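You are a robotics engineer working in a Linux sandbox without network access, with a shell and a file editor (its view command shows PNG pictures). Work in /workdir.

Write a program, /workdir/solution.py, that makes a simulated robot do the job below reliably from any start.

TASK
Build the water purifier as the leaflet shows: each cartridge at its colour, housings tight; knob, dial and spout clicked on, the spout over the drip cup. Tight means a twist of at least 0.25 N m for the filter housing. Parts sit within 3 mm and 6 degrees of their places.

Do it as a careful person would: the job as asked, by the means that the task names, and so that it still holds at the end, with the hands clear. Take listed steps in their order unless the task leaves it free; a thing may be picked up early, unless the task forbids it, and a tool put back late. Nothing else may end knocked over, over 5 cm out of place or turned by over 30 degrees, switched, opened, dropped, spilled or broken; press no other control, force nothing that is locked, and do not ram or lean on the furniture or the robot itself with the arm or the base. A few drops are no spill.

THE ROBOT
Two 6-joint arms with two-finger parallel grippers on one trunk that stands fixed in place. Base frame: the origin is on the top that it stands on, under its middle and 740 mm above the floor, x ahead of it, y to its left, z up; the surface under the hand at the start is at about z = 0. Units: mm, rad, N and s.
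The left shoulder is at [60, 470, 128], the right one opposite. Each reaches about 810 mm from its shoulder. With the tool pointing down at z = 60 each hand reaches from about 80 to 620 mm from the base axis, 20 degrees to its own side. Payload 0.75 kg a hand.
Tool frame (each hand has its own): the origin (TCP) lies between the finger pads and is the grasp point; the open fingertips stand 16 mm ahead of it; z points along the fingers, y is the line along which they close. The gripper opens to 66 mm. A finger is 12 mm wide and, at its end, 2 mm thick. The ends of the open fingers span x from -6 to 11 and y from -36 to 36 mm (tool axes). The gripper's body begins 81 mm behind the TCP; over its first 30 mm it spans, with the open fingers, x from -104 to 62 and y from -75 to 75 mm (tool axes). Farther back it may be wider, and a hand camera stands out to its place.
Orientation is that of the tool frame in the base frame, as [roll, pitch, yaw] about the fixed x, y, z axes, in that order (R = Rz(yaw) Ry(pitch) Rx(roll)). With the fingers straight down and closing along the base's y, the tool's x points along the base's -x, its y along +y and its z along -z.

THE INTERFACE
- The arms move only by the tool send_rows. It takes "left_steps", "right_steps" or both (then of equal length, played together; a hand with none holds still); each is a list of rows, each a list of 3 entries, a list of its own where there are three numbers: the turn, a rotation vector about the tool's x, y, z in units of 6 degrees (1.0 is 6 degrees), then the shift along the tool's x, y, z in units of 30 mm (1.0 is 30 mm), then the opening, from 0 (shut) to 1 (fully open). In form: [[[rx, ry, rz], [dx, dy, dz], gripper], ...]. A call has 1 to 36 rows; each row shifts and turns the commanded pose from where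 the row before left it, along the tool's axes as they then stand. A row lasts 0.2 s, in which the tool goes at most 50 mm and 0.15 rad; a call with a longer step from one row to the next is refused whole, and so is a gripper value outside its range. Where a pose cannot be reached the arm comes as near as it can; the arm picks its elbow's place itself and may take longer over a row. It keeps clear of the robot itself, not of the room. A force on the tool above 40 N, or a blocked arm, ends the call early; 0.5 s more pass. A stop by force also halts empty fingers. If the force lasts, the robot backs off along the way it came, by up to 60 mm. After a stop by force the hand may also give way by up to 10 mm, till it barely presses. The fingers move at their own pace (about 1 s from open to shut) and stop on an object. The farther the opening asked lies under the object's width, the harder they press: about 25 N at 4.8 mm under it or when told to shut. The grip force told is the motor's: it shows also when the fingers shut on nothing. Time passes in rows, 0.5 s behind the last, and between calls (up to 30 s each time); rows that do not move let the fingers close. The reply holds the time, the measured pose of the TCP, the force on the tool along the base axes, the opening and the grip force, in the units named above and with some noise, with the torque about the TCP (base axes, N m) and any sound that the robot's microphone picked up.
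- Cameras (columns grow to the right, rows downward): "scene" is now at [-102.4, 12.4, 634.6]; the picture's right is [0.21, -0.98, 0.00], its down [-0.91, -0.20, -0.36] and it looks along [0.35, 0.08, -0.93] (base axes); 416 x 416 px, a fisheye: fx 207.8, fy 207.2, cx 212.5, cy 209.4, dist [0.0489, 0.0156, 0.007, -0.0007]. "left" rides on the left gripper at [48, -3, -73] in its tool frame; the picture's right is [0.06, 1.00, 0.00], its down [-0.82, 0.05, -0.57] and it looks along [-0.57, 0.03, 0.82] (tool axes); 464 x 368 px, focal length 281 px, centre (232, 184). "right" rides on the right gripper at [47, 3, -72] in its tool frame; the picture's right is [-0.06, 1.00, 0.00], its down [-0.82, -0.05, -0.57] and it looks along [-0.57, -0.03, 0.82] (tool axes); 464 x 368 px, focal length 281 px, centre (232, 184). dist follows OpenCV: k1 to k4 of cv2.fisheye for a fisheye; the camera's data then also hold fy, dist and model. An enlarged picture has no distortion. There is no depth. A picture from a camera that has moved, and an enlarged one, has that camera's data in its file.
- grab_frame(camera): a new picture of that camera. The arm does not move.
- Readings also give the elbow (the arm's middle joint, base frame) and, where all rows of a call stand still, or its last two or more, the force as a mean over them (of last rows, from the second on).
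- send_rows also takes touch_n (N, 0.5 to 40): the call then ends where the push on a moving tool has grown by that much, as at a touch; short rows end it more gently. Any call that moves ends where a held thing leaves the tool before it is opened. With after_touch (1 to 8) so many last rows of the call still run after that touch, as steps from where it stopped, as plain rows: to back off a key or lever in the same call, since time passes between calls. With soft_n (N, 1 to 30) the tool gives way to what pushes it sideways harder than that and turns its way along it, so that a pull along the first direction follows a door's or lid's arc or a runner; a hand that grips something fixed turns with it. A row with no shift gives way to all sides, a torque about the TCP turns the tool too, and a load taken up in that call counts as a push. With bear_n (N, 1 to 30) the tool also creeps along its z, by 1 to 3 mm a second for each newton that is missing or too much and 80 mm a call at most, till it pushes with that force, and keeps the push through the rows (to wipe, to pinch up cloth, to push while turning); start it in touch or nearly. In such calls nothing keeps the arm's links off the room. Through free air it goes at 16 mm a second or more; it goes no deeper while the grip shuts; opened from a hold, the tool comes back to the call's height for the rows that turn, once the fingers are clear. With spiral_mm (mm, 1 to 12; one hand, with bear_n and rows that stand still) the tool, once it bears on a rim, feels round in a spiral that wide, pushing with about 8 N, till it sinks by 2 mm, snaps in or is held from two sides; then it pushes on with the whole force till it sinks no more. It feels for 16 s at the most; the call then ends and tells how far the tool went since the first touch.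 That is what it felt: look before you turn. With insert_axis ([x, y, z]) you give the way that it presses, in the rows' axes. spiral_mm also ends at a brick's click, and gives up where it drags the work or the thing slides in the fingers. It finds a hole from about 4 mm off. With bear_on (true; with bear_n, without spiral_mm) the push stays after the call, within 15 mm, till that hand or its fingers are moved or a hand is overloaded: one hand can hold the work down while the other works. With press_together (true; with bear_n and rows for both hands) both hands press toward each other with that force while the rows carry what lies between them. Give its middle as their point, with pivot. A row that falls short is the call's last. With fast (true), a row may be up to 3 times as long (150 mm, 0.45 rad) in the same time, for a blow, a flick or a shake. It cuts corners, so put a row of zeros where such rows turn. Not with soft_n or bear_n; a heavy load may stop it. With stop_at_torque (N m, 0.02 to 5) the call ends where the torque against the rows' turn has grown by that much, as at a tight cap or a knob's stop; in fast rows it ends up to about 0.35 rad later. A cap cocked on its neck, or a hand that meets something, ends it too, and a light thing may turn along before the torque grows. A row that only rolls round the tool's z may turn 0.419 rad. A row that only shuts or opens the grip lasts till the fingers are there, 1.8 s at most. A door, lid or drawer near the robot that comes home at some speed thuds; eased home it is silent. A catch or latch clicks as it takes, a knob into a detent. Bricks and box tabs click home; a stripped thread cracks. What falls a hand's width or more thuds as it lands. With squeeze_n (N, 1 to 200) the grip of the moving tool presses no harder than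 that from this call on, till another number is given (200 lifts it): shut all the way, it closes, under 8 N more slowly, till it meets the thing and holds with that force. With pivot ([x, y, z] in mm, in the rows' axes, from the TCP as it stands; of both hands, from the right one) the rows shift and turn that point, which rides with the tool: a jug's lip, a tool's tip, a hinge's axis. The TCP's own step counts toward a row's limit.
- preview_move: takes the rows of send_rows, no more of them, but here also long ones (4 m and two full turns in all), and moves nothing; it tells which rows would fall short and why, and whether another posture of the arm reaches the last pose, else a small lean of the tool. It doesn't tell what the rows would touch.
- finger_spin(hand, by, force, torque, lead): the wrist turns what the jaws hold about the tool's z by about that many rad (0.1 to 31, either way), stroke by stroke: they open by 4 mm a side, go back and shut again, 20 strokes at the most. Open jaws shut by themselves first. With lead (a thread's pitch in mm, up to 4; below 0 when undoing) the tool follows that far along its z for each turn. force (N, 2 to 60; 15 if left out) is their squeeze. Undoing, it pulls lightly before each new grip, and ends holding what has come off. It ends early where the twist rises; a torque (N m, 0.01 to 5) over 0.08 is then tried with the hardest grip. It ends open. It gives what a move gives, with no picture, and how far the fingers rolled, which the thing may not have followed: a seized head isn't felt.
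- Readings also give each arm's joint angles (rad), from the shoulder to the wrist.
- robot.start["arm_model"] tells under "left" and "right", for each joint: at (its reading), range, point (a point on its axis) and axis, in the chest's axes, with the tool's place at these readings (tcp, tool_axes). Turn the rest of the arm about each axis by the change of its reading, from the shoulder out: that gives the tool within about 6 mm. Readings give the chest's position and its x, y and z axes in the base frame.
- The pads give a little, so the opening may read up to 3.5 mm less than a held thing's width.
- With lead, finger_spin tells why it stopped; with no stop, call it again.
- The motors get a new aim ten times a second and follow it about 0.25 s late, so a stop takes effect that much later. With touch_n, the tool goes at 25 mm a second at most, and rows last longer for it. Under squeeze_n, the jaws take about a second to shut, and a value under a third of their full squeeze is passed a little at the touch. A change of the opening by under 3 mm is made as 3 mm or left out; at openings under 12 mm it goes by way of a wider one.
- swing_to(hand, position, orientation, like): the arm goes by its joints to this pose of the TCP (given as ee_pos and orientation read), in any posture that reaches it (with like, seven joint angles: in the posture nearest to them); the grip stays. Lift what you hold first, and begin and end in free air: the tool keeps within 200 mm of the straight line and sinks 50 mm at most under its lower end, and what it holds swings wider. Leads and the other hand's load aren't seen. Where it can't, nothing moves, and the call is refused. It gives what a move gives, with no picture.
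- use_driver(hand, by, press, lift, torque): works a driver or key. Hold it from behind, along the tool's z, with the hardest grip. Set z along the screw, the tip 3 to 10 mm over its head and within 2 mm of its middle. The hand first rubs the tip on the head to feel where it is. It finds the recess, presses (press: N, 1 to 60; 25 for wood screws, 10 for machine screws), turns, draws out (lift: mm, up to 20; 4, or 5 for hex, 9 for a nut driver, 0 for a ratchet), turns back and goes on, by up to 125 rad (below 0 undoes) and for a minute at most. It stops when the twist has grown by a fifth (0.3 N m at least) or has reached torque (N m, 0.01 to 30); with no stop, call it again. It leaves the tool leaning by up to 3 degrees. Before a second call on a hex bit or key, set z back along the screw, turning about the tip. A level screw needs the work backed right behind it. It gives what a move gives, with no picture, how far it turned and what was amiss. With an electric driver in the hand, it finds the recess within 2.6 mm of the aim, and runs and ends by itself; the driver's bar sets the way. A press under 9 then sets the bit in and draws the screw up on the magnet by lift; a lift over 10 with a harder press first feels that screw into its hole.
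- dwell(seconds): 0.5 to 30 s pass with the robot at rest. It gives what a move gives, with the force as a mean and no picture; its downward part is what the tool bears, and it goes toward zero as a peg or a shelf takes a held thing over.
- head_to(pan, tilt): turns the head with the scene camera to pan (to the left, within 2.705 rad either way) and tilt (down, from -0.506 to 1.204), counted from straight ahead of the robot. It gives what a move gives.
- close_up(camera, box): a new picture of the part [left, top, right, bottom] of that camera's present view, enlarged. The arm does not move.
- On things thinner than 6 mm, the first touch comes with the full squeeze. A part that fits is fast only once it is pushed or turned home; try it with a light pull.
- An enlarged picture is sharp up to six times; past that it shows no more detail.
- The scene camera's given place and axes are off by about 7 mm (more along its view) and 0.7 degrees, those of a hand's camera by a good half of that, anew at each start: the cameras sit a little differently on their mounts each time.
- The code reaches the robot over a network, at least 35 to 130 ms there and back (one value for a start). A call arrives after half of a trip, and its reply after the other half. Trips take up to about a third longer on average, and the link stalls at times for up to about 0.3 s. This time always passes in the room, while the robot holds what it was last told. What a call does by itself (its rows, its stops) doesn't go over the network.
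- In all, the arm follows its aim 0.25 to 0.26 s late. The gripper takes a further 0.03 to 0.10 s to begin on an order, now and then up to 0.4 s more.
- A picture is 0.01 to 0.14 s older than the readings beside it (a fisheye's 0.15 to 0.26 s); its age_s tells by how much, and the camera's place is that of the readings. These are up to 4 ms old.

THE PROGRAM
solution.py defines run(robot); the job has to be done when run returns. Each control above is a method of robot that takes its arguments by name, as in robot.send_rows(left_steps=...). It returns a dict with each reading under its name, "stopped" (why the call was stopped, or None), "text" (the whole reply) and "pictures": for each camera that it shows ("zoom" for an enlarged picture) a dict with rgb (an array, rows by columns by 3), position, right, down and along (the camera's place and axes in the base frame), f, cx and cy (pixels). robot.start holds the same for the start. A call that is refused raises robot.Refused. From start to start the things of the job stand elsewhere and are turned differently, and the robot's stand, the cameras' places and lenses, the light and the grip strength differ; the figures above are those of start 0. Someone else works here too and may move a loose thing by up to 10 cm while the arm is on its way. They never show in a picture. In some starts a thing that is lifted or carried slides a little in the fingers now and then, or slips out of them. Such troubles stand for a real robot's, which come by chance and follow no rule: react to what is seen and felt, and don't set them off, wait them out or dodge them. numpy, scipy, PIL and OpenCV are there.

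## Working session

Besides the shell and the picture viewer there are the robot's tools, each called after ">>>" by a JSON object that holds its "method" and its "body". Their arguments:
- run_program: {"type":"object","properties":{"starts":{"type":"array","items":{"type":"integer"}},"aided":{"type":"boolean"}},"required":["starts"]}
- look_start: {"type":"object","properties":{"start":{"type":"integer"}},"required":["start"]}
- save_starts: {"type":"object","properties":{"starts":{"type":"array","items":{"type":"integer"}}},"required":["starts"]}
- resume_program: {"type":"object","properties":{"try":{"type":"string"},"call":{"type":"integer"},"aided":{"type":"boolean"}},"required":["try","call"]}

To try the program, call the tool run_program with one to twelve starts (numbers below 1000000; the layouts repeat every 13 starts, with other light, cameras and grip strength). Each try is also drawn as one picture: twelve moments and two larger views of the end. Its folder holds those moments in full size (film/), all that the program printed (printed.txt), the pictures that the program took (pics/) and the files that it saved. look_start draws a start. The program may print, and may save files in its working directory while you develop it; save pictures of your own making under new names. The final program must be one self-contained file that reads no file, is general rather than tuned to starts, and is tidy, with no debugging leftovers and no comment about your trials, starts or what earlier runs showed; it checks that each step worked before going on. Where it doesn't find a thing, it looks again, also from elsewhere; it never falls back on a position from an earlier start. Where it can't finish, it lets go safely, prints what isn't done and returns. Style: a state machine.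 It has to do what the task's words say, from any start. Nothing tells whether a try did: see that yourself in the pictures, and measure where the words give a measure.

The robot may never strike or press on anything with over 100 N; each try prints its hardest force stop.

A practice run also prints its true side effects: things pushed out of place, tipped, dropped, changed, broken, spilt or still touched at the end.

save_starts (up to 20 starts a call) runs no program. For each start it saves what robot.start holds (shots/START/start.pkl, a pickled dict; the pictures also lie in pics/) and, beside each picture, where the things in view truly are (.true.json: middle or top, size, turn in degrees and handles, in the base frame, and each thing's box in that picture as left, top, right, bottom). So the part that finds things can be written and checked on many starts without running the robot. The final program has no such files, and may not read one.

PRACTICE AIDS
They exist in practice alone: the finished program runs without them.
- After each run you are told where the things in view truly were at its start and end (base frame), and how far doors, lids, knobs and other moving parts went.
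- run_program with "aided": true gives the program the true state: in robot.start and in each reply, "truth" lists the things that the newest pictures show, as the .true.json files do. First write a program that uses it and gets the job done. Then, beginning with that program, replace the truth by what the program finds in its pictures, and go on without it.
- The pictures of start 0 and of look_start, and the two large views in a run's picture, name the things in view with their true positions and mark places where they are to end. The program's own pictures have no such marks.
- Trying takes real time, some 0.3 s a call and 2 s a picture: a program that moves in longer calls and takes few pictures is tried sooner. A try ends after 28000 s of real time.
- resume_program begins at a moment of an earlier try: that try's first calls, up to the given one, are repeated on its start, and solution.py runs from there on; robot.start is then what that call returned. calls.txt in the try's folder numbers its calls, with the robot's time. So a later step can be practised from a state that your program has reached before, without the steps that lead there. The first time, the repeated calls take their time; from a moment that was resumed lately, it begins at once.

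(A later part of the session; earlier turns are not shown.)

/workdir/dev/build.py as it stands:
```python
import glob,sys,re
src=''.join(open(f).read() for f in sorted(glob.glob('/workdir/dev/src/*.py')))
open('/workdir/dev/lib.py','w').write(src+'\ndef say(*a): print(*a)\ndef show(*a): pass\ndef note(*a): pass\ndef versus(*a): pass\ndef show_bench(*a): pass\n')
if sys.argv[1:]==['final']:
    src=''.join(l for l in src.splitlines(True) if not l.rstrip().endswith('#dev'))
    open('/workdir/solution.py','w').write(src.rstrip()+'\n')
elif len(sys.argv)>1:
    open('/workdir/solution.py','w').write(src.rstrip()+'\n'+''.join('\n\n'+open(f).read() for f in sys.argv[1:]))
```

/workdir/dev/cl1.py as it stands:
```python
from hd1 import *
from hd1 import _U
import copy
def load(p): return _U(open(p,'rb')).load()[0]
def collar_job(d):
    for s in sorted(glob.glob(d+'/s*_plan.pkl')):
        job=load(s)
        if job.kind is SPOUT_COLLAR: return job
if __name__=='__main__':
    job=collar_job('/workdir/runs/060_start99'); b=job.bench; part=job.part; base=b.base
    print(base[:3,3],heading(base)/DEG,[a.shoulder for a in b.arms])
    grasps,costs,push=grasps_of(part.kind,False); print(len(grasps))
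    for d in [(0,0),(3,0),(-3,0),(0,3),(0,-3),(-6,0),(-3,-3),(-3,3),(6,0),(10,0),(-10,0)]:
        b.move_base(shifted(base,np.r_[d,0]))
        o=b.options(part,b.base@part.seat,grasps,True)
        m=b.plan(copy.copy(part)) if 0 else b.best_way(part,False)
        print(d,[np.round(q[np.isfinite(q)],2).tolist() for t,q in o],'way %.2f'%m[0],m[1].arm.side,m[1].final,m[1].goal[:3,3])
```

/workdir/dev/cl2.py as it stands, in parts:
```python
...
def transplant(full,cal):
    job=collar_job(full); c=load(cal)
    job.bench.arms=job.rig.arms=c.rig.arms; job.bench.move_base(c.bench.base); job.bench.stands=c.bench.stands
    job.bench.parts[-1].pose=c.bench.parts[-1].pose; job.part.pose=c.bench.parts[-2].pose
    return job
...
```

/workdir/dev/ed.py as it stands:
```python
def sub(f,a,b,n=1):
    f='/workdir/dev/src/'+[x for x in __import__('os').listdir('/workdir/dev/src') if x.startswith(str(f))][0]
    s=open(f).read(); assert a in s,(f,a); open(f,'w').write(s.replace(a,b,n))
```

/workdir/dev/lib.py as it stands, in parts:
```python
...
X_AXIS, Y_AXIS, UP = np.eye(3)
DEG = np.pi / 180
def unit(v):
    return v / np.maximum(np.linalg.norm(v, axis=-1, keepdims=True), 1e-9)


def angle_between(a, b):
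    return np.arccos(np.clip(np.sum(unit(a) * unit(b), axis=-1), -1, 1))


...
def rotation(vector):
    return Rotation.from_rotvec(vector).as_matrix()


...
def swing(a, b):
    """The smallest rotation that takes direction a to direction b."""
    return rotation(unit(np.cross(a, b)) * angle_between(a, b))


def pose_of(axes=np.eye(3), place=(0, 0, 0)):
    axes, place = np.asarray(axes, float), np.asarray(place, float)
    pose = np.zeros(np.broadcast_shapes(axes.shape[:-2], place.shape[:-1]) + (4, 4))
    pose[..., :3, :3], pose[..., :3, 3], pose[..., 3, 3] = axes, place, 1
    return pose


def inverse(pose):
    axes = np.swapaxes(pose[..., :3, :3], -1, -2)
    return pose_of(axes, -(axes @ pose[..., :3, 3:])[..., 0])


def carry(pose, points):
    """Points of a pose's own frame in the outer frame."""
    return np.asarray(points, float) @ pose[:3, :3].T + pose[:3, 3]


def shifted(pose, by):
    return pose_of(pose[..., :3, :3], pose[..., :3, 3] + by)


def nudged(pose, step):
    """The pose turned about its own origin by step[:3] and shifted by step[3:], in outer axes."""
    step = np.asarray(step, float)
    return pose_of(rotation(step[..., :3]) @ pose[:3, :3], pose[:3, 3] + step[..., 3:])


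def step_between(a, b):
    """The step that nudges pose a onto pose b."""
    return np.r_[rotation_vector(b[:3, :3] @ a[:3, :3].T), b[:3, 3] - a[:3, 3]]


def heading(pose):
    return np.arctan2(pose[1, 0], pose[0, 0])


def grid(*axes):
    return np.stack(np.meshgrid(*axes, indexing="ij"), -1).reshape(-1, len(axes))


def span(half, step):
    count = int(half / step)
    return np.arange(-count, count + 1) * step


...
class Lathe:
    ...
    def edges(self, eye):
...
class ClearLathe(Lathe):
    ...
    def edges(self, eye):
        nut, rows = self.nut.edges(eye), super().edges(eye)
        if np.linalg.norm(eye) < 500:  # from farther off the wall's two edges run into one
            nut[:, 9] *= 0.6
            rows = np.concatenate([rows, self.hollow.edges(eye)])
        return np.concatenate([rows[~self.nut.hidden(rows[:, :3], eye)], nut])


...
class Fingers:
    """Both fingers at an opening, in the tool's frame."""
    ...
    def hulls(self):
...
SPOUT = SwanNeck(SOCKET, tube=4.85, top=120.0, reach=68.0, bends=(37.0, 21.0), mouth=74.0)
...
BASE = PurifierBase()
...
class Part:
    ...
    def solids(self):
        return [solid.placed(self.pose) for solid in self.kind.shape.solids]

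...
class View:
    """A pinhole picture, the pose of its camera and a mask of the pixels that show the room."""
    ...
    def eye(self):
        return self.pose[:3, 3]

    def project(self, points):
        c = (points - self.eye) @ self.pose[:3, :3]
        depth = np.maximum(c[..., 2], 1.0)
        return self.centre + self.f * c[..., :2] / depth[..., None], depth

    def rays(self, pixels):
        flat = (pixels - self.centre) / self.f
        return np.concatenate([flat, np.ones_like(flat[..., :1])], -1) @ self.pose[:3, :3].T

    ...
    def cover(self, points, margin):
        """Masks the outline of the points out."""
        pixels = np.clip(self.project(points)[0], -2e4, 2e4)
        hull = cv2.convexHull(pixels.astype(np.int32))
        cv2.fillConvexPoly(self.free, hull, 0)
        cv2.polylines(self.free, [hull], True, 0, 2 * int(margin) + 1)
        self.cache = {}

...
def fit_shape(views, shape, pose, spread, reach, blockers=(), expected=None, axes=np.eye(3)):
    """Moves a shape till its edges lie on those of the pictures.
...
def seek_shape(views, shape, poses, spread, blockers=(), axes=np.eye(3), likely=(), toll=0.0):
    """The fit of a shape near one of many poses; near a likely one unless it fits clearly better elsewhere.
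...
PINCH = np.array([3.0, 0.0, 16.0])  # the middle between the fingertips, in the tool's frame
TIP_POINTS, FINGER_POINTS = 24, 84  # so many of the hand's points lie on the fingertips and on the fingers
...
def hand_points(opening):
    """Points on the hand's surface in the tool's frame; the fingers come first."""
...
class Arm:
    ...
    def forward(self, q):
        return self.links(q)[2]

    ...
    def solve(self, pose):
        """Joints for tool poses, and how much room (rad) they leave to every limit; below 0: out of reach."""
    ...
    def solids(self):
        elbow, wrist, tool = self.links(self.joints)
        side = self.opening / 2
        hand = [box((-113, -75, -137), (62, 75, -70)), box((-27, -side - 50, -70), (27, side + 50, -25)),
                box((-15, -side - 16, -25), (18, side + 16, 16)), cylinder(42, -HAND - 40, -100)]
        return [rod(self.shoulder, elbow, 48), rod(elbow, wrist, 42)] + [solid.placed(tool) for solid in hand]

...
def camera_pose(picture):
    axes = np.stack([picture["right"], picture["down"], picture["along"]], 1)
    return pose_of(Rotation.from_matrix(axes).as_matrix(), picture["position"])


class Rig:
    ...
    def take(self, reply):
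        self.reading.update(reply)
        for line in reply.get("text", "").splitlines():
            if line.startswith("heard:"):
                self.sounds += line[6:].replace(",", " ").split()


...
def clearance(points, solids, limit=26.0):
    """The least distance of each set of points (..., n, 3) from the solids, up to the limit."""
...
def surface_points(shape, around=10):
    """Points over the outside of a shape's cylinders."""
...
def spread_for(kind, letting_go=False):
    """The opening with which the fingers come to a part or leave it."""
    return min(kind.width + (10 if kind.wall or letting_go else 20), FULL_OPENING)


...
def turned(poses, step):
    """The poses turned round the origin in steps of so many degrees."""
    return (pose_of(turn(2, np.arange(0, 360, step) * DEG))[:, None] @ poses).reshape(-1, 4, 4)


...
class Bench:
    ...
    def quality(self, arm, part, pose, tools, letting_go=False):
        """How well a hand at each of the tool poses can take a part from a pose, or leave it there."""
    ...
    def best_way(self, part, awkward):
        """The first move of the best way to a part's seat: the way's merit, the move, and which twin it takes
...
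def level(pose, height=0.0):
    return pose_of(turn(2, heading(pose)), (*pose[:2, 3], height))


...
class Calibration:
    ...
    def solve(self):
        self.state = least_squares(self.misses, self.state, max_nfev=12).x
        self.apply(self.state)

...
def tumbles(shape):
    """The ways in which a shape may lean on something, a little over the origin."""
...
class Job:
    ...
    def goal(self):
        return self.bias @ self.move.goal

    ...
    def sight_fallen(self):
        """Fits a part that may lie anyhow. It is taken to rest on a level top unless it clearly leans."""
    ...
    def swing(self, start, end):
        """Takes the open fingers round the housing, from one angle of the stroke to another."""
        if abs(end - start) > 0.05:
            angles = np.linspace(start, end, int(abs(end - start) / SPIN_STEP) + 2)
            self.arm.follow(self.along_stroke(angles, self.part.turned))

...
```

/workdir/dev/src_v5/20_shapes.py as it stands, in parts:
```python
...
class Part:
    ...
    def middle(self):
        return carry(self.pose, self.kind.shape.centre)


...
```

```bash
cd /workdir/dev; sed -n 42,165p src/40_arm.py; sed -n 290,347p src/40_arm.py; ls ../runs/070_start113/pics | grep png | awk -F_ '$1>735 && $2!="zoom.png"' | sort -n | tr '\n' ' '; cat ../runs/070_start113/printed.txt
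```

```text
class Arm:
    """One arm with its camera. Joints and poses are the true ones unless named as read or aimed."""

    def __init__(self, rig, side):
        self.rig, self.side = rig, side
        start = rig.reading
        model = start["arm_model"][side]
        self.sign = np.sign(model["axis"][0][2])
        self.shoulder = self.told_shoulder = np.add(model["point"][1], start["chest position"])
        self.limits = np.delete(model["range"], 2, 0)
        self.limits[0] = np.clip(self.limits[0], -2.0, WAIST_LIMIT)
        self.offsets = np.zeros(6)
        picture = start["pictures"][side]
        self.told_mount = inverse(self.read_pose) @ camera_pose(picture)
        self.mount = self.told_mount
        self.focal = picture["f"]
        self.size = np.array(picture["rgb"].shape[1::-1])
        self.jaw = 1.0
        self.aim = self.read_joints
        self.aim_known = False
        self.drift, self.friction = np.zeros(6), FRICTION

    # kinematics

    def links(self, q):
        """The elbow, the wrist and the tool's pose."""
        q = np.moveaxis(np.asarray(q, float), -1, 0)
        waist = turn(2, self.sign * q[0])
        elbow = self.shoulder + (waist @ turn(1, q[1] + ELBOW_BEND))[..., 2] * UPPER_ARM
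        forearm = waist @ turn(1, q[1] + q[2] - np.pi / 2)
        wrist = elbow + forearm[..., 0] * FOREARM
        hand = forearm @ turn(0, self.sign * q[3]) @ turn(1, q[4]) @ turn(0, self.sign * q[5])
        return elbow, wrist, pose_of(hand @ TOOL_IN_LINK, wrist + hand[..., 0] * HAND)

    def forward(self, q):
        return self.links(q)[2]

    def told(self, q):
        """The tool's pose as the robot reckons it from read joints."""
        return shifted(self.forward(q), self.told_shoulder - self.shoulder)

    def solve(self, pose):
        """Joints for tool poses, and how much room (rad) they leave to every limit; below 0: out of reach."""
        d = pose[..., :3, 3] - pose[..., :3, 2] * HAND - self.shoulder
        reach = np.linalg.norm(d, axis=-1)
        waist = np.arctan2(d[..., 1], d[..., 0])
        raised = np.arccos(np.clip((UPPER_ARM ** 2 + reach ** 2 - FOREARM ** 2) / (2 * UPPER_ARM * reach), -1, 1))
        bent = np.arccos(np.clip((reach ** 2 - UPPER_ARM ** 2 - FOREARM ** 2) / (2 * UPPER_ARM * FOREARM), -1, 1))
        shoulder = np.arctan2(np.hypot(d[..., 0], d[..., 1]), d[..., 2]) - raised - ELBOW_BEND
        elbow = bent + ELBOW_BEND
        forearm = turn(2, waist) @ turn(1, shoulder + elbow - np.pi / 2)
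        m = np.swapaxes(forearm, -1, -2) @ pose[..., :3, :3] @ TOOL_IN_LINK.T
        q = np.stack([self.sign * waist, shoulder, elbow, self.sign * np.arctan2(m[..., 1, 0], -m[..., 2, 0]),
                      np.arccos(np.clip(m[..., 0, 0], -1, 1)), self.sign * np.arctan2(m[..., 0, 1], m[..., 0, 2])], -1)
        read = q - self.offsets
        room = np.minimum(read - self.limits[:, 0], self.limits[:, 1] - read).min(-1) - 0.04
        return q, np.min([room, bent - 0.2, np.minimum(q, read)[..., 4] - 0.2, 2.4 - np.abs(q[..., 3])], 0)

    def stretch(self, pose):
        """How nearly the arm is at full stretch for tool poses: 0 with a hand's width to spare, 1 with none."""
        reach = np.linalg.norm(pose[..., :3, 3] - pose[..., :3, 2] * HAND - self.shoulder, axis=-1)
        return np.clip(1 - (UPPER_ARM + FOREARM - reach) / 60, 0, 1)

    def joint_step(self, q, pose, target):
        """The small change of joints that moves the tool from the pose to the target."""
        scale = np.array([150, 150, 150, 1, 1, 1])
        here = self.forward(q)
        slopes = np.stack([step_between(here, t) for t in self.forward(q + 1e-5 * np.eye(6))], 1) * 1e5
        slopes *= scale[:, None]
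        return np.linalg.solve(slopes.T @ slopes + 100 * np.eye(6), slopes.T @ (step_between(pose, target) * scale))

    def levers(self, q, point):
        """How far a point of the tool moves with each joint (3 x 6, mm / rad)."""
        return ((self.forward(q + 1e-5 * np.eye(6)) - self.forward(q))[:, :3] @ np.r_[point, 1]).T * 1e5

    def pushing(self, pose, force):
        """The joints to aim at for the fingertips to push with a force, if something holds them at the pose."""
        q = self.solve(pose)[0]
        return q + force @ self.levers(q, PINCH) / STIFFNESS

    def outline(self):
        """Sets of points whose hulls hold the arm."""
        elbow, wrist, tool = self.links(self.joints)
        cube = grid(*[(-42, 42)] * 3)
        hand = Fingers(self.opening).hulls() + [hand_points(self.opening)[FINGER_POINTS:]]
        return [np.vstack([self.shoulder + cube, elbow + cube]), np.vstack([elbow + cube, wrist + cube])] + [
            carry(tool, points) for points in hand]

    def solids(self):
        elbow, wrist, tool = self.links(self.joints)
        side = self.opening / 2
        hand = [box((-113, -75, -137), (62, 75, -70)), box((-27, -side - 50, -70), (27, side + 50, -25)),
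                box((-15, -side - 16, -25), (18, side + 16, 16)), cylinder(42, -HAND - 40, -100)]
        return [rod(self.shoulder, elbow, 48), rod(elbow, wrist, 42)] + [solid.placed(tool) for solid in hand]

    # readings

    def reads(self, name):
        return self.rig.reading[f"{self.side}_{name}"]

    @property
    def read_pose(self):
        return pose_of(Rotation.from_euler("xyz", self.reads("orientation")).as_matrix(), self.reads("ee_pos"))

    @property
    def read_joints(self):
        q = np.delete(self.reads("joint angles"), 2)
        return q + self.joint_step(q, self.told(q), self.read_pose)

    @property
    def joints(self):
        return self.read_joints + self.offsets

    @property
    def pose(self):
        return self.forward(self.joints)

    @property
    def opening(self):
        return self.reads("grip_width")

    # motion

    def lag(self, q, way):
        pace[[0, -1]], pace[[1, -2]] = 0.3, np.minimum(pace[[1, -2]], 0.7)
        ticks = np.cumsum(pace) / pace.sum() * clock[-1]
        stopped = self.follow(np.stack([np.interp(ticks, clock, joint) for joint in dense.T], 1))
        if stopped:
            raise Trouble(f"the {self.side} arm was stopped: {stopped}")

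    def set_jaw(self, opening, squeeze=200):
        self.jaw = float(np.clip(opening / FULL_OPENING, 0, 1))
        self.send([[[0, 0, 0], [0, 0, 0], self.jaw]], squeeze_n=squeeze)

    # pictures

    def look(self, around=None, zoom=1.0):
        """A picture of the hand camera with the fingers masked; enlarged around a point if asked."""
        if around is None or zoom <= 1:
            picture = self.rig.robot.grab_frame(camera=self.side)["pictures"][self.side]
        else:
            c = carry(inverse(self.pose @ self.mount), around)
            half = self.size / 2 / zoom
            middle = np.clip(self.size / 2 + self.focal * c[:2] / max(c[2], 1), half, self.size - half)
            window = np.round(np.r_[middle - half, middle + half]).astype(int).tolist()
            picture = self.rig.robot.close_up(camera=self.side, box=window)["pictures"]["zoom"]
        read = camera_pose(picture) @ inverse(self.told_mount)
        self.rig.take({f"{self.side}_ee_pos": read[:3, 3],
                       f"{self.side}_orientation": Rotation.from_matrix(read[:3, :3]).as_euler("xyz")})
        pose = self.pose
        view = View(picture["rgb"], picture["f"], (picture["cx"], picture["cy"]), pose @ self.mount)
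        for hull in Fingers(self.opening).hulls():
            view.cover(carry(pose, hull), 3 + view.f / 140)
        return view

    def close_look(self, middle, size):
        """A wide picture, and an enlarged one of a thing unless it fills the wide one."""
        zoom = min(0.95 * np.linalg.norm(middle - carry(self.pose, self.mount[:3, 3])) / size, 4)
        return [self.look()] + ([self.look(middle, zoom)] if zoom > 1.3 else [])


def camera_pose(picture):
    axes = np.stack([picture["right"], picture["down"], picture["along"]], 1)
    return pose_of(Rotation.from_matrix(axes).as_matrix(), picture["position"])


class Rig:
    """The robot and its newest readings."""

    def __init__(self, robot):
        self.robot = robot
        self.reading = dict(robot.start)
        self.sounds = []
        self.arms = [Arm(self, side) for side in ("left", "right")]

    def take(self, reply):
        self.reading.update(reply)
        for line in reply.get("text", "").splitlines():
            if line.startswith("heard:"):
                self.sounds += line[6:].replace(",", " ").split()


744_right.png 757_left.png 765_left.png 768_left.png 769_left.png 784_left.png 797_right.png 798_right.png 819_right.png 824_right.png 838_right.png 842_right.png 850_right.png 865_right.png 869_right.png 872_right.png 887_right.png 891_right.png 905_right.png 909_right.png 924_right.png 928_right.png 932_left.png 946_left.png 952_right.png 955_right.png 958_right.png 965_right.png 968_right.png 976_right.png 979_right.png 994_right.png 998_right.png 1012_right.png 1016_right.png 1031_right.png 1035_right.png 1049_left.png 1054_right.png 1058_right.png setback: the right arm was stopped: stopped in row 4 (right hand): the held thing left the tool; the commanded pose is now the measured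 one
setback: the spout is not where it was
setback: the spout is not where it was
setback: the spout is not where it was
setback: the spout is not where it was
setback: the spout is not where it was
setback: the spout is not where it was
setback: the spout is not where it was
setback: the spout is not where it was
setback: the spout is not where it was
setback: the spout is not where it was
not done: spout
```

```bash
cd /workdir/dev; python3 build.py >/dev/null; cat > fs1.py <<'EOF'
from cl1 import *
D='/workdir/runs/070_start113/pics/'
job=load('/workdir/runs/071_start113/s0055_choose.pkl'); b=job.bench
for p in b.parts[:-1]: p.pose=b.base@p.seat; p.home=p.done=True
job.part=part=b.parts[-1]; peg=part.pose
def view(n,side,opening,name=None):
    arm=job.rig.arms[side=='right']
    f=D+'%d_%s'%(n,name or side); j=json.load(open(f+'.json'))
    read=camera_pose(j)@inverse(arm.told_mount)
    keep=arm.shoulder; arm.shoulder=arm.told_shoulder; q=arm.solve(read)[0]; arm.shoulder=keep
    pose=arm.forward(q+arm.offsets)
    v=View(np.array(Image.open(f+'.png').convert('RGB')),j['f'],(j['cx'],j['cy']),pose@arm.mount)
    for hull in Fingers(opening).hulls(): v.cover(carry(pose,hull),3+v.f/140)
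    v.tool=pose
    return v
def draw(v,poses):
    im=np.ascontiguousarray((v.rgb*(0.6+0.4*v.free[...,None])).clip(0,255).astype('u1'))
    for shape,pose,c in poses:
        e=shape.edges(carry(inverse(pose),v.eye)); u=v.project(carry(pose,e[:,:3]))[0]
        for a in u: cv2.circle(im,tuple(np.clip(a,-1e4,1e4).astype(int).tolist()),1,c,-1)
    return im
lib.say=lambda *a:None; lib.versus=lambda *a:0; lib.show=lambda *a:0; lib.off_heading=lambda *a:0
if __name__=='__main__':
    lib.say=print
    print(b.base[:3,3],heading(b.base)/DEG,peg[:3,3])
    vs=[view(819,'right',20),view(820,'right',20,'zoom')]
    ways=turned(tumbles(SPOUT)[:18],9) if 0 else tumbles(SPOUT)
    guesses=shifted(ways[:,None],np.array([284,-141,0])+grid(span(30,3),span(30,3),[9])).astype('f4').reshape(-1,4,4)
    fit=seek_shape(vs,SPOUT,guesses,[.1,.1,.1,4,4,4],b.solids(part))
    print(fit.pose,fit.outline,fit.evenness,fit.visible)
    part.pose=fit.pose; part.fallen=True; part.losses=(peg,)
    job.close_look=lambda pose:vs
    f=job.sight_fallen(); print(f.pose,f.outline,f.evenness,f.visible,carry(f.pose,[31,0,62.5]))
    part.pose=f.pose; pickle.dump(f.pose,open('fs_pose.pkl','wb'))
    v2=[view(824,'right',30)]
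    job.close_look=lambda pose:v2
    g=job.sight_fallen(); print(g.pose,g.outline,g.evenness,g.visible)
    ims=[draw(v,[(SPOUT,f.pose,(255,0,0)),(BASE,b.base,(0,0,255))]+[(SPOUT,g.pose,(0,255,0))]*(v is v2[0])) for v in vs+v2]
    Image.fromarray(np.hstack([cv2.resize(i,(580,460)) for i in ims])).save('/tmp/fs.png')
EOF
time python3 fs1.py
```

```text
[329.66 -40.83   0.  ] 3.1785593919646233 [ 266.04 -194.01   11.81]
   seek 0.25 0.28 0.28 0.25 0.31 0.23 0.28 0.25 0.22 0.31
[[   0.92    0.34   -0.22  242.82]
 [  -0.11   -0.31   -0.95 -109.38]
 [  -0.38    0.89   -0.25   45.35]
 [   0.      0.      0.      1.  ]] 0.3132599691883598 1 0.6140873015892857
   seek 0.21 0.14 0.25 0.18 0.23 0.26 0.21 0.30 0.26 0.30
sight spout found 0.30/0.30 w0.24 vis 0.51 [-0.04 -0.1  -4.42  8.37  2.49 -0.06] truth 0
   seek 0.31 0.31 0.34 0.32 0.25 0.23 0.21 0.38 0.27 0.32 0.30 0.34
sight spout found 0.32/0.31 w0.27 vis 0.61 [-0.74  0.08 -0.43  0.76  0.66 -1.63] truth 0
fallen: level 0.30 leaning 0.32 0 0
[[   0.97    0.03   -0.23  245.38]
 [  -0.23   -0.07   -0.97 -102.93]
 [  -0.05    1.     -0.06   14.03]
 [   0.      0.      0.      1.  ]] 0.3014642421967384 1 0.5118110236240158 [ 260.89 -170.72    8.51]
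   seek 0.42 0.40 0.36 0.33 0.29 0.35 0.39 0.30 0.35 0.40
sight spout found 0.41/0.42 w0.09 vis 0.28 [  0.05  -0.02  -1.59  -1.18 -10.11  -0.01] truth 0
   seek 0.29 0.34 0.42 0.35 0.35 0.43 0.41 0.33 0.42 0.40 0.34 0.38
sight spout found 0.32/0.34 w0.04 vis 0.27 [-4.1   0.92  0.22  1.21  0.34 -0.1 ] truth 0
fallen: level 0.16 leaning 0.08 0 0
[[   0.96    0.03   -0.29  246.04]
 [  -0.28   -0.08   -0.96 -112.54]
 [  -0.05    1.     -0.07   14.07]
 [   0.      0.      0.      1.  ]] 0.4230211023856127 0.4024923671970332 0.2819472616673428
real	0m5.593s
user	0m5.581s
sys	0m0.181s
```

View /tmp/fs.png

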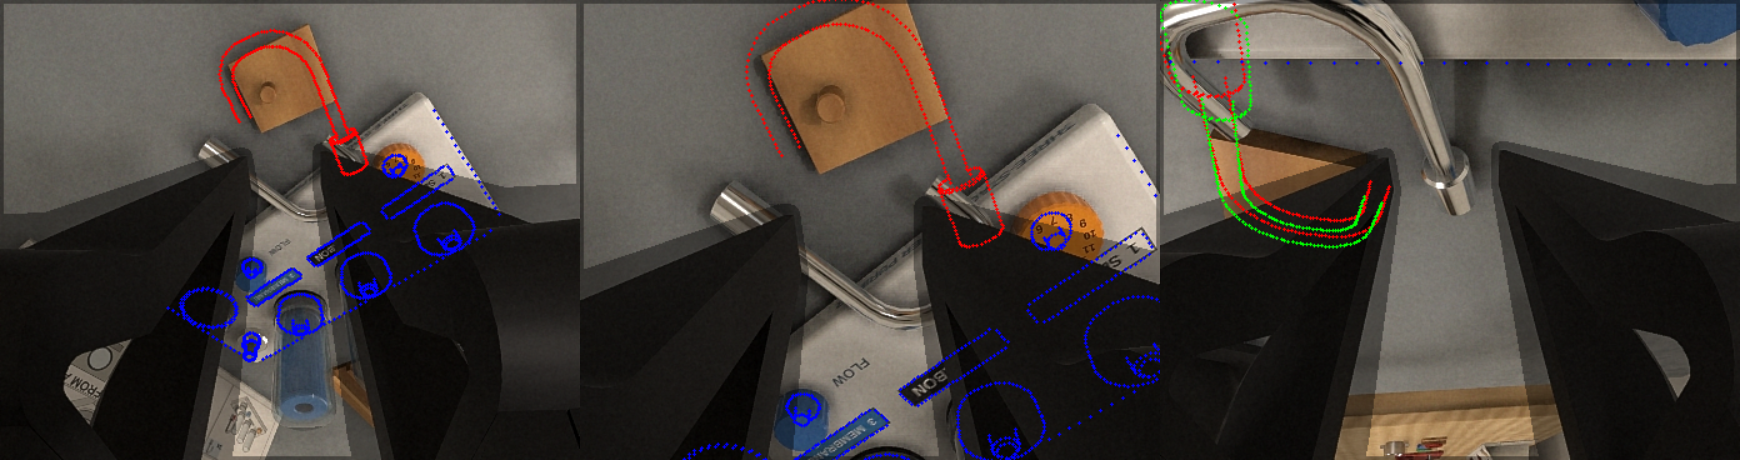

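```bash
cd /workdir/dev; cat > fs2.py <<'EOF'
from fs1 import *
vs=[view(819,'right',20),view(820,'right',20,'zoom')]; v2=view(824,'right',30)
def tri(pairs):
    A=np.zeros((3,3));c=np.zeros(3)
    for v,p in pairs:
        d=unit(v.rays(np.array(p,float)*0.8)); M=np.eye(3)-np.outer(d,d); A+=M;c+=M@v.eye
    return np.linalg.solve(A,c)
foot=tri([(vs[0],(203,147)),(v2,(1454-1160,210))]); out=tri([(vs[0],(331,143)),(v2,(1245-1160,133))]); print(foot,out,np.linalg.norm(foot-out))
best=[]
tip=np.array([SPOUT.reach,0,SPOUT.middle[-1][2]]); print(tip,np.linalg.norm(tip))
R0=swing(unit(tip),unit(out-foot))
G=pose_of(rotation(np.arange(0,360,3)[:,None]*DEG*unit(out-foot))@R0,foot)
G=shifted(G[:,None],grid(span(6,3),span(6,3),span(6,3))).reshape(-1,4,4)
fit=seek_shape([v2]+vs,SPOUT,G,[.1,.1,.1,4,4,4],b.solids(part))
print(fit.pose,fit.outline,fit.evenness,fit.visible,carry(fit.pose,[31,0,62.5]))
pickle.dump(fit.pose,open('fs_pose.pkl','wb'))
ims=[draw(v,[(SPOUT,fit.pose,(255,0,0))]) for v in vs+[v2]]
Image.fromarray(np.hstack([cv2.resize(i,(580,460)) for i in ims])).save('/tmp/fs.png')
EOF
python3 fs2.py
```

```text
[ 332.67 -196.87   17.66] [ 249.19 -140.89   29.8 ] 101.24358876046571
[68.  0. 74.] 100.4987562112089
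[[  -0.96    0.     -0.28  333.73]
 [  -0.27   -0.26    0.93 -194.44]
 [  -0.07    0.97    0.25   10.59]
 [   0.      0.      0.      1.  ]] 0.6328065074416366 1 0.5521996060420223 [ 286.51 -144.81   23.82]
```

View /tmp/fs.png

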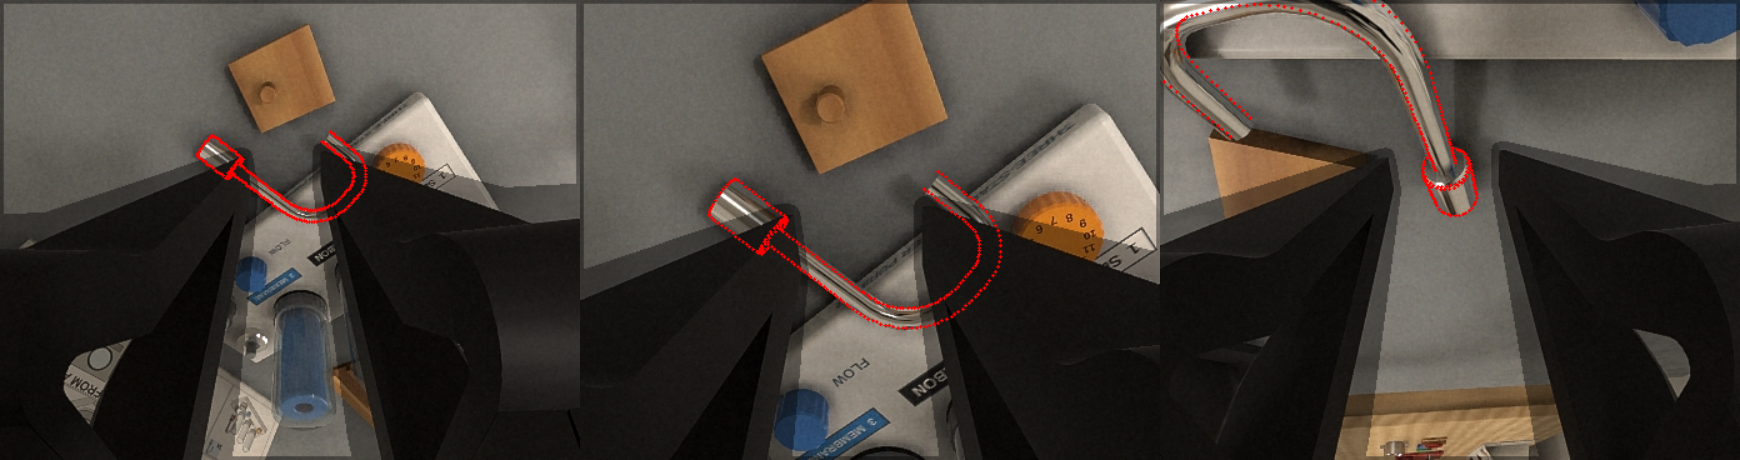

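```bash
cd /workdir/dev; cat > fs3.py <<'EOF'
from fs1 import *
import os
true=pickle.load(open('fs_pose.pkl','rb'))
def err(p): return step_between(true,p)/[DEG,DEG,DEG,1,1,1], (carry(p,[31,0,62.5])-carry(true,[31,0,62.5]))
lib.versus=lambda j,p:err(p)[1]
lib.say=lambda *a:print('     ',*a) if a[0]!='   seek' else 0
rnd=np.random.default_rng(0)
part.fallen=True; part.losses=(peg,)
for a,c in((819,824),(838,842),(865,869),(887,891),(905,909),(924,928)):
    vs=[view(a,'right',20),view(a+1,'right',20,'zoom')]; v2=[view(c,'right',30)]
    part.pose=nudged(true,rnd.normal(0,1,6)*[.05,.05,.02,2,2,3])
    job.close_look=lambda pose:vs
    f=job.sight_fallen(); print(a,'visit %.2f %.2f %.2f'%(f.outline,f.evenness,f.visible),*err(f.pose))
    part.pose=f.pose
    job.close_look=lambda pose:v2
    f=job.sight_fallen(); print(c,'locate %.2f %.2f %.2f'%(f.outline,f.evenness,f.visible),*err(f.pose),'pinch in true frame',carry(inverse(true),carry(v2[0].tool,PINCH+60*UP)),'lean',angle_between(v2[0].tool[:3,2],-UP)/DEG)
EOF
python3 fs3.py
```

```text
      sight spout found 0.80/0.80 w0.59 vis 0.22 [-0.02 -0.09 -6.58  0.6   3.51  0.05] truth [  6.5    6.69 -15.37]
      sight spout found 0.74/0.74 w0.67 vis 0.37 [-3.87 10.27  1.4  -0.03  1.43 -1.08] truth [ 1.11 -0.41  5.16]
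      fallen: level 0.68 leaning 0.73 [  6.5    6.69 -15.37] [ 2.03 -0.1   5.56]
819 visit 0.80 1.00 0.22 [-17.87  -2.72  -8.29  -1.11  -0.84   3.54] [  6.5    6.69 -15.37]
      sight spout found 0.44/0.50 w0.24 vis 0.51 [ 0.05 -0.27 12.21  0.93  2.22 -0.19] truth [ -3.66  -0.83 -15.69]
      sight spout found 0.65/0.68 w0.39 vis 0.60 [15.86 -5.72  9.18  1.8  -0.88 -4.87] truth [-0.34 -1.18 -9.67]
      fallen: level 0.47 leaning 0.08 [ -3.66  -0.83 -15.69] [ 3.49 10.96  9.23]
824 locate 0.50 0.97 0.51 [-17.36  -4.87   4.37   0.38   1.81   3.3 ] [ -3.66  -0.83 -15.69] pinch in true frame [ -4.33 -16.07  49.49] lean 18.10379258799176
      sight spout found 0.78/0.78 w0.66 vis 0.22 [-0.18 -0.12 -7.32  0.95  3.44 -0.15] truth [  6.9    7.36 -15.74]
      sight spout found 0.78/0.78 w0.69 vis 0.41 [-3.3   3.61  2.86  3.25  2.4  -2.42] truth [ 0.93 -0.47  3.25]
      fallen: level 0.67 leaning 0.76 [  6.9    7.36 -15.74] [1.03 0.49 2.03]
838 visit 0.78 1.00 0.22 [-18.05  -2.65  -9.03  -1.47  -0.67   3.34] [  6.9    7.36 -15.74]
      sight spout found 0.46/0.51 w0.25 vis 0.51 [ 0.04  0.24  9.78  0.3   1.19 -0.26] truth [ -1.95   0.96 -15.36]
      sight spout found 0.59/0.61 w0.46 vis 0.55 [13.96 -4.72  9.46  2.22 -1.43 -4.96] truth [  0.19  -1.03 -11.  ]
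      fallen: level 0.49 leaning 0.26 [ -1.95   0.96 -15.36] [ 2.49 10.51  9.38]
842 locate 0.51 0.99 0.51 [-17.5   -3.99   2.04   0.1    1.48   3.23] [ -1.95   0.96 -15.36] pinch in true frame [ -3.52 -13.96  47.89] lean 17.35258912178249
      sight spout found 0.92/0.92 w0.77 vis 0.20 [-0.13 -0.02 -6.85 -0.96 -0.14 -0.07] truth [  5.3    6.23 -15.54]
      sight spout found 0.80/0.80 w0.65 vis 0.26 [ 3.06 -0.97 -0.81  0.98  0.04 -0.78] truth [ 1.28  1.51 -6.14]
      fallen: level 0.75 leaning 0.74 [  5.3    6.23 -15.54] [ 1.06  1.24 -4.87]
865 visit 0.92 1.00 0.20 [-17.99  -2.62  -8.54  -2.58  -1.48   3.42] [  5.3    6.23 -15.54]
      sight spout found 0.54/0.60 w0.27 vis 0.60 [ 0.2  -0.58 10.97  0.02 -0.58 -0.02] truth [ -4.73  -2.97 -15.62]
      sight spout found 0.66/0.70 w0.42 vis 0.60 [ 7.73  5.18 10.97  0.67 -0.43 -3.05] truth [-4.25 -2.74 -7.35]
      fallen: level 0.53 leaning 0.49 [ -4.73  -2.97 -15.62] [-4.98  1.2  -2.43]
869 locate 0.60 0.90 0.60 [-17.24  -4.97   3.08  -1.76  -1.45   3.47] [ -4.73  -2.97 -15.62] pinch in true frame [ -3.99 -23.16  46.55] lean 3.2939348026821342
      sight spout found 0.78/0.79 w0.63 vis 0.33 [ 0.21 -0.14 -6.37 -5.07  2.33  0.08] truth [  4.69   5.68 -15.15]
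      sight spout found 0.77/0.77 w0.60 vis 0.41 [ 0.31  1.27  1.37 -2.47  1.59 -6.79] truth [ 0.39 -1.14 -0.98]
      fallen: level 0.78 leaning 0.78 [  4.69   5.68 -15.15] [ 0.45  0.93 -3.97]
887 visit 0.79 1.00 0.33 [-17.63  -2.8   -8.1   -2.72  -1.73   3.58] [  4.69   5.68 -15.15]
      sight spout found 0.50/0.55 w0.23 vis 0.59 [ 0.13 -0.67 10.71  0.45  0.43 -0.02] truth [ -4.66  -2.32 -15.75]
      sight spout found 0.59/0.63 w0.39 vis 0.60 [ 7.97 -2.71 10.5   0.74  0.92 -1.29] truth [ -4.21  -1.21 -11.13]
      fallen: level 0.44 leaning 0.19 [ -4.66  -2.32 -15.75] [-1.66  6.21  8.26]
891 locate 0.55 0.82 0.59 [-17.31  -5.03   2.82  -1.91  -1.     3.48] [ -4.66  -2.32 -15.75] pinch in true frame [ -2.56 -22.5   47.4 ] lean 3.5312534967481715
      sight spout found 0.90/0.90 w0.73 vis 0.23 [-0.06 -0.08 -6.93 -0.39  1.86 -0.01] truth [  5.25   6.27 -15.45]
      sight spout found 0.79/0.79 w0.69 vis 0.35 [-6.07  0.56 -0.61  1.19  0.04 -2.03] truth [ 0.82  1.06 -3.82]
      fallen: level 0.78 leaning 0.78 [  5.25   6.27 -15.45] [ 0.13  1.19 -1.99]
905 visit 0.90 1.00 0.23 [-17.92  -2.66  -8.63  -2.72  -1.5    3.48] [  5.25   6.27 -15.45]
      sight spout found 0.51/0.56 w0.24 vis 0.59 [ 0.02 -0.13 10.71 -0.14 -0.35 -0.13] truth [ -4.77  -2.49 -15.55]
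      sight spout found 0.62/0.65 w0.42 vis 0.60 [ 7.83  4.7  11.32  0.79  0.02 -2.98] truth [-4.51 -2.52 -7.48]
      fallen: level 0.48 leaning 0.51 [ -4.77  -2.49 -15.55] [-5.1   1.37 -1.81]
909 locate 0.56 0.87 0.59 [-17.47  -4.5    2.91  -1.97  -1.17   3.36] [ -4.77  -2.49 -15.55] pinch in true frame [ -4.48 -23.22  46.07] lean 3.319202424542476
      sight spout found 0.71/0.71 w0.57 vis 0.23 [-0.   -0.14 -7.64 -3.34 -0.41 -0.2 ] truth [  5.22   6.42 -15.64]
      sight spout found 0.81/0.82 w0.69 vis 0.33 [  6.2   -0.54   0.12   2.33   1.   -13.78] truth [  3.22   0.7  -10.8 ]
      fallen: level 0.62 leaning 0.78 [  5.22   6.42 -15.64] [-0.05  0.8  -1.09]
924 visit 0.78 1.00 0.43 [-0.65  1.72 -1.2  -1.5  -0.32 -1.92] [-0.05  0.8  -1.09]
      sight spout found 0.54/0.61 w0.23 vis 0.59 [ 0.69  0.83  4.95 -0.31  1.09  0.18] truth [ -4.78  -2.11 -13.85]
      sight spout found 0.70/0.74 w0.45 vis 0.60 [-2.74 -3.23  2.88 -0.56 -0.3   1.92] truth [-3.76 -1.33 -4.23]
      fallen: level 0.44 leaning 0.62 [ -4.78  -2.11 -13.85] [-4.57  1.56 -2.07]
928 locate 0.67 0.94 0.60 [-6.74 -2.74  1.67 -2.68  1.89  6.06] [-4.57  1.56 -2.07] pinch in true frame [ -3.66 -22.64  48.39] lean 3.698508556082706
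```

```bash
cd /workdir/dev; cat > e.py <<'EOF'
from ed import sub
sub(80,'''            leaning = fit_shape(views, shape, pose, [0.05, 0.05, 0.05, 2, 2, 0.5], 5, others)
''','''            leaning = fit_shape(views, shape, pose, [0.05, 0.05, 0.05, 2, 2, 0.5], 5, others)
            if clearance(carry(level.pose, surface_points(shape)), others) < -4:  # lying level, it would be in something
                return leaning
''')
EOF
python3 e.py; python3 build.py >/dev/null; python3 fs3.py | grep -v "^      sight"; sed -n 150,215p src/20_shapes.py
```

```text
819 visit 0.73 1.00 0.35 [-5.66 13.02  2.26  0.32  0.15 -0.11] [ 2.03 -0.1   5.56]
824 locate 0.69 1.00 0.84 [-3.93  8.53  2.75 -0.14  0.82  0.77] [-0.26 -0.42  4.45] pinch in true frame [ -4.33 -16.07  49.49] lean 18.10379258799176
838 visit 0.76 1.00 0.42 [-1.02  5.01  0.73  0.36  0.82 -1.19] [1.03 0.49 2.03]
842 locate 0.54 1.00 0.58 [-6.33  1.45  2.68 -0.06  0.72  0.92] [-2.08 -0.31 -3.29] pinch in true frame [ -3.52 -13.96  47.89] lean 17.35258912178249
865 visit 0.84 1.00 0.23 [-11.68  -2.42  -3.31  -1.65  -2.85   7.65] [ 1.06  1.24 -4.87]
869 locate 0.62 0.85 0.57 [-11.72  -2.09   2.43  -2.34   1.14   8.89] [-4.71  0.57 -3.02] pinch in true frame [ -3.99 -23.16  46.55] lean 3.2939348026821342
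887 visit 0.78 1.00 0.43 [-2.07 -0.34 -1.52 -0.81 -0.75 -1.88] [ 0.45  0.93 -3.97]
891 locate 0.68 1.00 0.57 [-7.22 -2.21  1.88 -2.7   1.48  5.37] [-4.67  1.06 -2.72] pinch in true frame [ -2.56 -22.5   47.4 ] lean 3.5312534967481715
905 visit 0.78 1.00 0.32 [-7.37  0.88 -2.78 -2.52 -2.36  3.92] [ 0.13  1.19 -1.99]
909 locate 0.61 0.80 0.56 [-9.49 -2.52  2.3  -2.6   1.7   8.05] [-4.94  1.09 -2.27] pinch in true frame [ -4.48 -23.22  46.07] lean 3.319202424542476
924 visit 0.78 1.00 0.43 [-0.65  1.72 -1.2  -1.5  -0.32 -1.92] [-0.05  0.8  -1.09]
928 locate 0.67 0.94 0.60 [-6.74 -2.74  1.67 -2.68  1.89  6.06] [-4.57  1.56 -2.07] pinch in true frame [ -3.66 -22.64  48.39] lean 3.698508556082706
        for boss in self.bosses:
            rows = rows[~boss.hides(rows[:, :3], eye, 1.0)]
        rows = [rows]
        for shape, at in self.features:
            rows.append(shape.edges(eye - at))
            rows[-1][:, :3] += at
        return np.concatenate(rows)


class Slab:
    """A square-edged block that lies on z = 0."""
    round = False

    def __init__(self, half_length, half_width, height, pitch=2.5):
        self.half, self.height, self.pitch = (half_length, half_width), height, pitch
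        self.solids = [box((-half_length, -half_width, 0), (half_length, half_width, height))]
        self.centre, self.radius = UP * height / 2, half_width
        self.samples = grid(np.linspace(4 - half_length, half_length - 4, 9),
                            np.linspace(4 - half_width, half_width - 4, 4), [height])

    def edges(self, eye):
        rows = []
        for out, along, reach, length in sides(self.half):
            ends = [out * reach + sign * along * length for sign in (-1, 1)]
            facing = eye @ out > reach
            rows.append(line_edge(*(ends + UP * self.height), self.pitch, weight=0.5 if facing else 1.0))
            if facing:
                rows.append(line_edge(*ends, self.pitch, weight=0.5))
        return np.concatenate(rows)


class SwanNeck:
    """The spout: a socket about z, and a tube that rises from it, arches along x and points down again."""
    round, mark = False, None

    def __init__(self, socket, tube, top, reach, bends, mouth):
        self.socket, self.tube, self.reach = socket, tube, reach
        self.radius, self.height = reach / 2 + socket.radius, top + tube
        self.centre, self.size = np.array([reach / 2, 0, top / 2]), np.hypot(2 * self.radius, self.height)
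        arc = np.linspace(0, np.pi / 2, 9)
        corner = np.stack([1 - np.cos(arc), 0 * arc, np.sin(arc) - 1], 1)
        line = np.vstack([(0, 0, socket.height), corner * bends[0] + (0, 0, top),
                          corner[::-1] * (-bends[1], 0, bends[1]) + (reach, 0, top), (reach, 0, mouth)])
        run = np.r_[0, np.cumsum(np.linalg.norm(np.diff(line, axis=0), axis=1))]
        self.middle = np.stack([np.interp(np.linspace(0, run[-1], 90), run, c) for c in line.T], 1)
        self.samples = np.vstack([socket.samples[::4], self.middle[::3]])
        self.solids = self.blinds = socket.solids + [
            rod(line[a], line[b], tube + 1) for a, b in ((0, 1), (1, 5), (5, 9), (9, 10), (10, 14), (14, 18), (18, 19))]

    def edges(self, eye):
        along = unit(np.gradient(self.middle, axis=0))
        out = np.cross(along, unit(eye - self.middle))
        plain = np.linalg.norm(out, axis=1) > 0.3
        rows = [edge_rows(self.middle + side * self.tube * unit(out), along)[plain] for side in (-1, 1)]
        rows = np.concatenate(rows + [self.socket.edges(eye)])
        sight = unit(eye - rows[:, :3])[:, None]
        gap = self.middle - rows[:, None, :3]
        ahead = (gap * sight).sum(-1)
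        behind_tube = (ahead > 2) & ((gap ** 2).sum(-1) - ahead ** 2 < (self.tube - 0.6) ** 2)
        return rows[~behind_tube.any(1)]


class About:
    """A shape whose frame is shifted to another of its points."""
    round = False
```

```bash
cd /workdir/dev; cat > cl3.py <<'EOF'
from cl2 import *
job=transplant('/workdir/runs/060_start99','/workdir/runs/071_start112/s0047_choose.pkl'); b=job.bench; part=job.part
part.pose=pose_of(place=(292,-400,0))
for i in range(3):
    m=b.best_way(part,False)[1]; arm=m.arm
    print(arm.side,m.final,'%.2f'%m.merit,angle_between(m.take[:3,2],-UP)/DEG,part.pose[:3,3],m.goal[:3,3])
    pts=carry(m.take,hand_points(spread_for(part.kind))); print(' lowest: tips',pts[:TIP_POINTS,2].min(),'rest',pts[TIP_POINTS:,2].min())
    for dz in(0,-.3,-.6,-1,-2,1):
        p=shifted(part.pose,dz*UP); print('  ',dz,b.quality(arm,part,p,(p@inverse(part.pose)@m.take)[None]),end='')
    print()
    if m.final: break
    part.pose=m.goal
EOF
python3 cl3.py; grep -h "^sight spout collar" ../runs/060_start*/log.txt | head -30 | cut -c1-160
```

```text
right False 0.39 37.0 [ 292. -400.    0.] [190. 220.   0.]
 lowest: tips 1.8495462442119894 rest 16.109544837916165
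   0 [1.45]   -0.3 [1.44]   -0.6 [1.43]   -1 [1.41]   -2 [1.37]   1 [1.49]
left True -0.18 48.0 [190. 220.   0.] [135.66   8.53  26.  ]
 lowest: tips 1.8142137936306497 rest 12.447790593399864
   0 [1.27]   -0.3 [1.26]   -0.6 [1.25]   -1 [1.23]   -2 [1.19]   1 [1.32]
sight spout collar found 0.85/0.82 w0.81 vis 1.00 [ 0.1   0.32  0.    1.02  1.61 -1.4 ] truth [ 0.3  1.2 -1.4  0.3  0. ]
sight spout collar found 0.90/0.89 w0.87 vis 0.53 [-0.16  0.18 -0.01 -0.15 -0.38 -1.34] truth [-0.5  1.1 -0.8  0.2  0. ]
sight spout collar found 0.80/0.76 w0.76 vis 1.00 [-0.27  0.12  0.04 -0.26 -1.21 -0.79] truth [-2.6 -5.5 -0.8  0.3  0. ]
sight spout collar found 0.85/0.81 w0.74 vis 0.52 [-0.38  0.34 -0.    0.78  0.08  0.23] truth [ 3.5 -0.8  0.1  0.6  0. ]
sight spout collar found 0.74/0.69 w0.72 vis 1.00 [-0.04  0.06  0.01  1.15  0.48  0.14] truth [1.3 0.8 0.1 0.1 0. ]
sight spout collar found 0.83/0.87 w0.80 vis 0.54 [-0.27  0.13 -0.    0.52 -0.62  0.88] truth [ 3.3 -0.   0.8  0.3  0. ]
sight spout collar found 0.95/0.95 w0.92 vis 1.00 [ 0.1  -0.06  0.    0.34  1.42  1.  ] truth [-0.2  2.3  1.   0.1  0. ]
sight spout collar found 0.91/0.91 w0.90 vis 0.58 [-0.08 -0.09 -0.    0.2   0.03  0.2 ] truth [-0.3  2.4  0.9  0.2  0. ]
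sight spout collar found 0.72/0.65 w0.72 vis 1.00 [ 0.02  0.27  0.    0.01 -0.07 -0.76] truth [-1.1 -1.2 -0.8  0.3  0. ]
sight spout collar found 0.92/0.95 w0.86 vis 0.48 [0.14 0.06 0.   0.36 0.37 0.16] truth [2.6 2.2 0.8 0.2 0. ]
sight spout collar found 0.88/0.87 w0.83 vis 1.00 [-0.12  0.14  0.    0.65 -0.22  1.03] truth [2.  1.5 1.  0.2 0. ]
sight spout collar found 0.88/0.90 w0.86 vis 0.66 [ 0.41 -0.29  0.01  0.68 -0.05 -0.38] truth [ 1.1 -0.5  0.1  0.5  0. ]
sight spout collar found 0.90/0.91 w0.87 vis 1.00 [-0.03  0.22 -0.    1.36  0.32  0.91] truth [ 0.6 -1.2  0.9  0.3  0. ]
sight spout collar found 0.07/0.07 w0.03 vis 0.90 [ -0.13  -0.01   0.    11.44 -11.88   2.39] truth [-6.  34.9  2.4  0.1  0. ]
sight spout collar found 0.03/0.03 w0.02 vis 1.00 [ 0.28  0.15 -1.46  0.83  0.22 -1.83] truth [-16.6  46.9  -1.    0.5   0. ]
sight spout collar found 0.09/0.09 w0.04 vis 0.92 [ -7.05  -7.79   3.68  14.78  -6.65 -12.44] truth [ -3.4  40.7 -11.6  10.4   0. ]
sight spout collar found 0.84/0.82 w0.80 vis 1.00 [ 0.28 -0.01 -0.05  1.32  1.14  0.72] truth [1.1 0.5 0.7 0.3 0. ]
sight spout collar found 0.83/0.81 w0.80 vis 1.00 [179.97   0.17  -0.15   2.05   0.97  -9.24] truth [1.1 0.5 0.8 0.1 0. ]
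sight spout collar found 0.33/0.34 w0.30 vis 1.00 [-0.83  1.5  10.54  3.63 -5.74  0.21] truth [ 3.6 -4.7 12.6 91.7  0. ]
sight spout collar found 0.84/0.81 w0.81 vis 1.00 [ 0.29 -0.02  0.01 -0.88  9.16  0.66] truth [1.1 0.5 0.7 0.3 0. ]
sight spout collar found 0.20/0.20 w0.17 vis 1.00 [-0.02 -0.48  9.66 10.5  -9.47 -4.29] truth [10.9 -7.   8.3 89.5  0. ]
sight spout collar found 0.84/0.81 w0.81 vis 1.00 [ 0.29 -0.03  0.01  9.17  3.85  0.66] truth [1.1 0.5 0.7 0.3 0. ]
sight spout collar found 0.84/0.81 w0.81 vis 1.00 [0.31 0.03 3.06 1.36 1.27 0.43] truth [1.2 0.6 0.4 0.3 0. ]
sight spout collar found 0.80/0.77 w0.76 vis 1.00 [177.95 -24.97  -0.37   2.     0.86  -9.12] truth [1.1 0.4 0.8 0.4 0. ]
sight spout collar found 0.34/0.34 w0.31 vis 1.00 [-2.04  5.1   8.27  4.18 -4.3  -3.25] truth [ 4.2 -3.4  8.8 95.6  0. ]
sight spout collar found 0.84/0.82 w0.81 vis 1.00 [ 0.33  0.11  0.53 -0.92  9.1   0.85] truth [1.1 0.5 0.8 0.3 0. ]
sight spout collar found 0.32/0.32 w0.29 vis 1.00 [  1.64  10.52  15.8    5.56 -12.93   6.47] truth [  5.8  -9.9  18.1 100.4   0. ]
sight spout collar found 0.84/0.82 w0.81 vis 1.00 [0.23 0.19 0.62 9.11 3.8  0.72] truth [1.1 0.5 0.8 0.3 0. ]
sight spout collar found 0.93/0.94 w0.90 vis 1.00 [ 0.04  0.69 -0.   -0.33 -0.68  1.02] truth [ 0.8 -0.2  1.   0.7  0. ]
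sight spout collar found 0.94/0.94 w0.91 vis 1.00 [-0.28  1.11 -0.03 -0.38 -0.71  0.32] truth [ 0.8 -0.2  1.   1.1  0. ]
```

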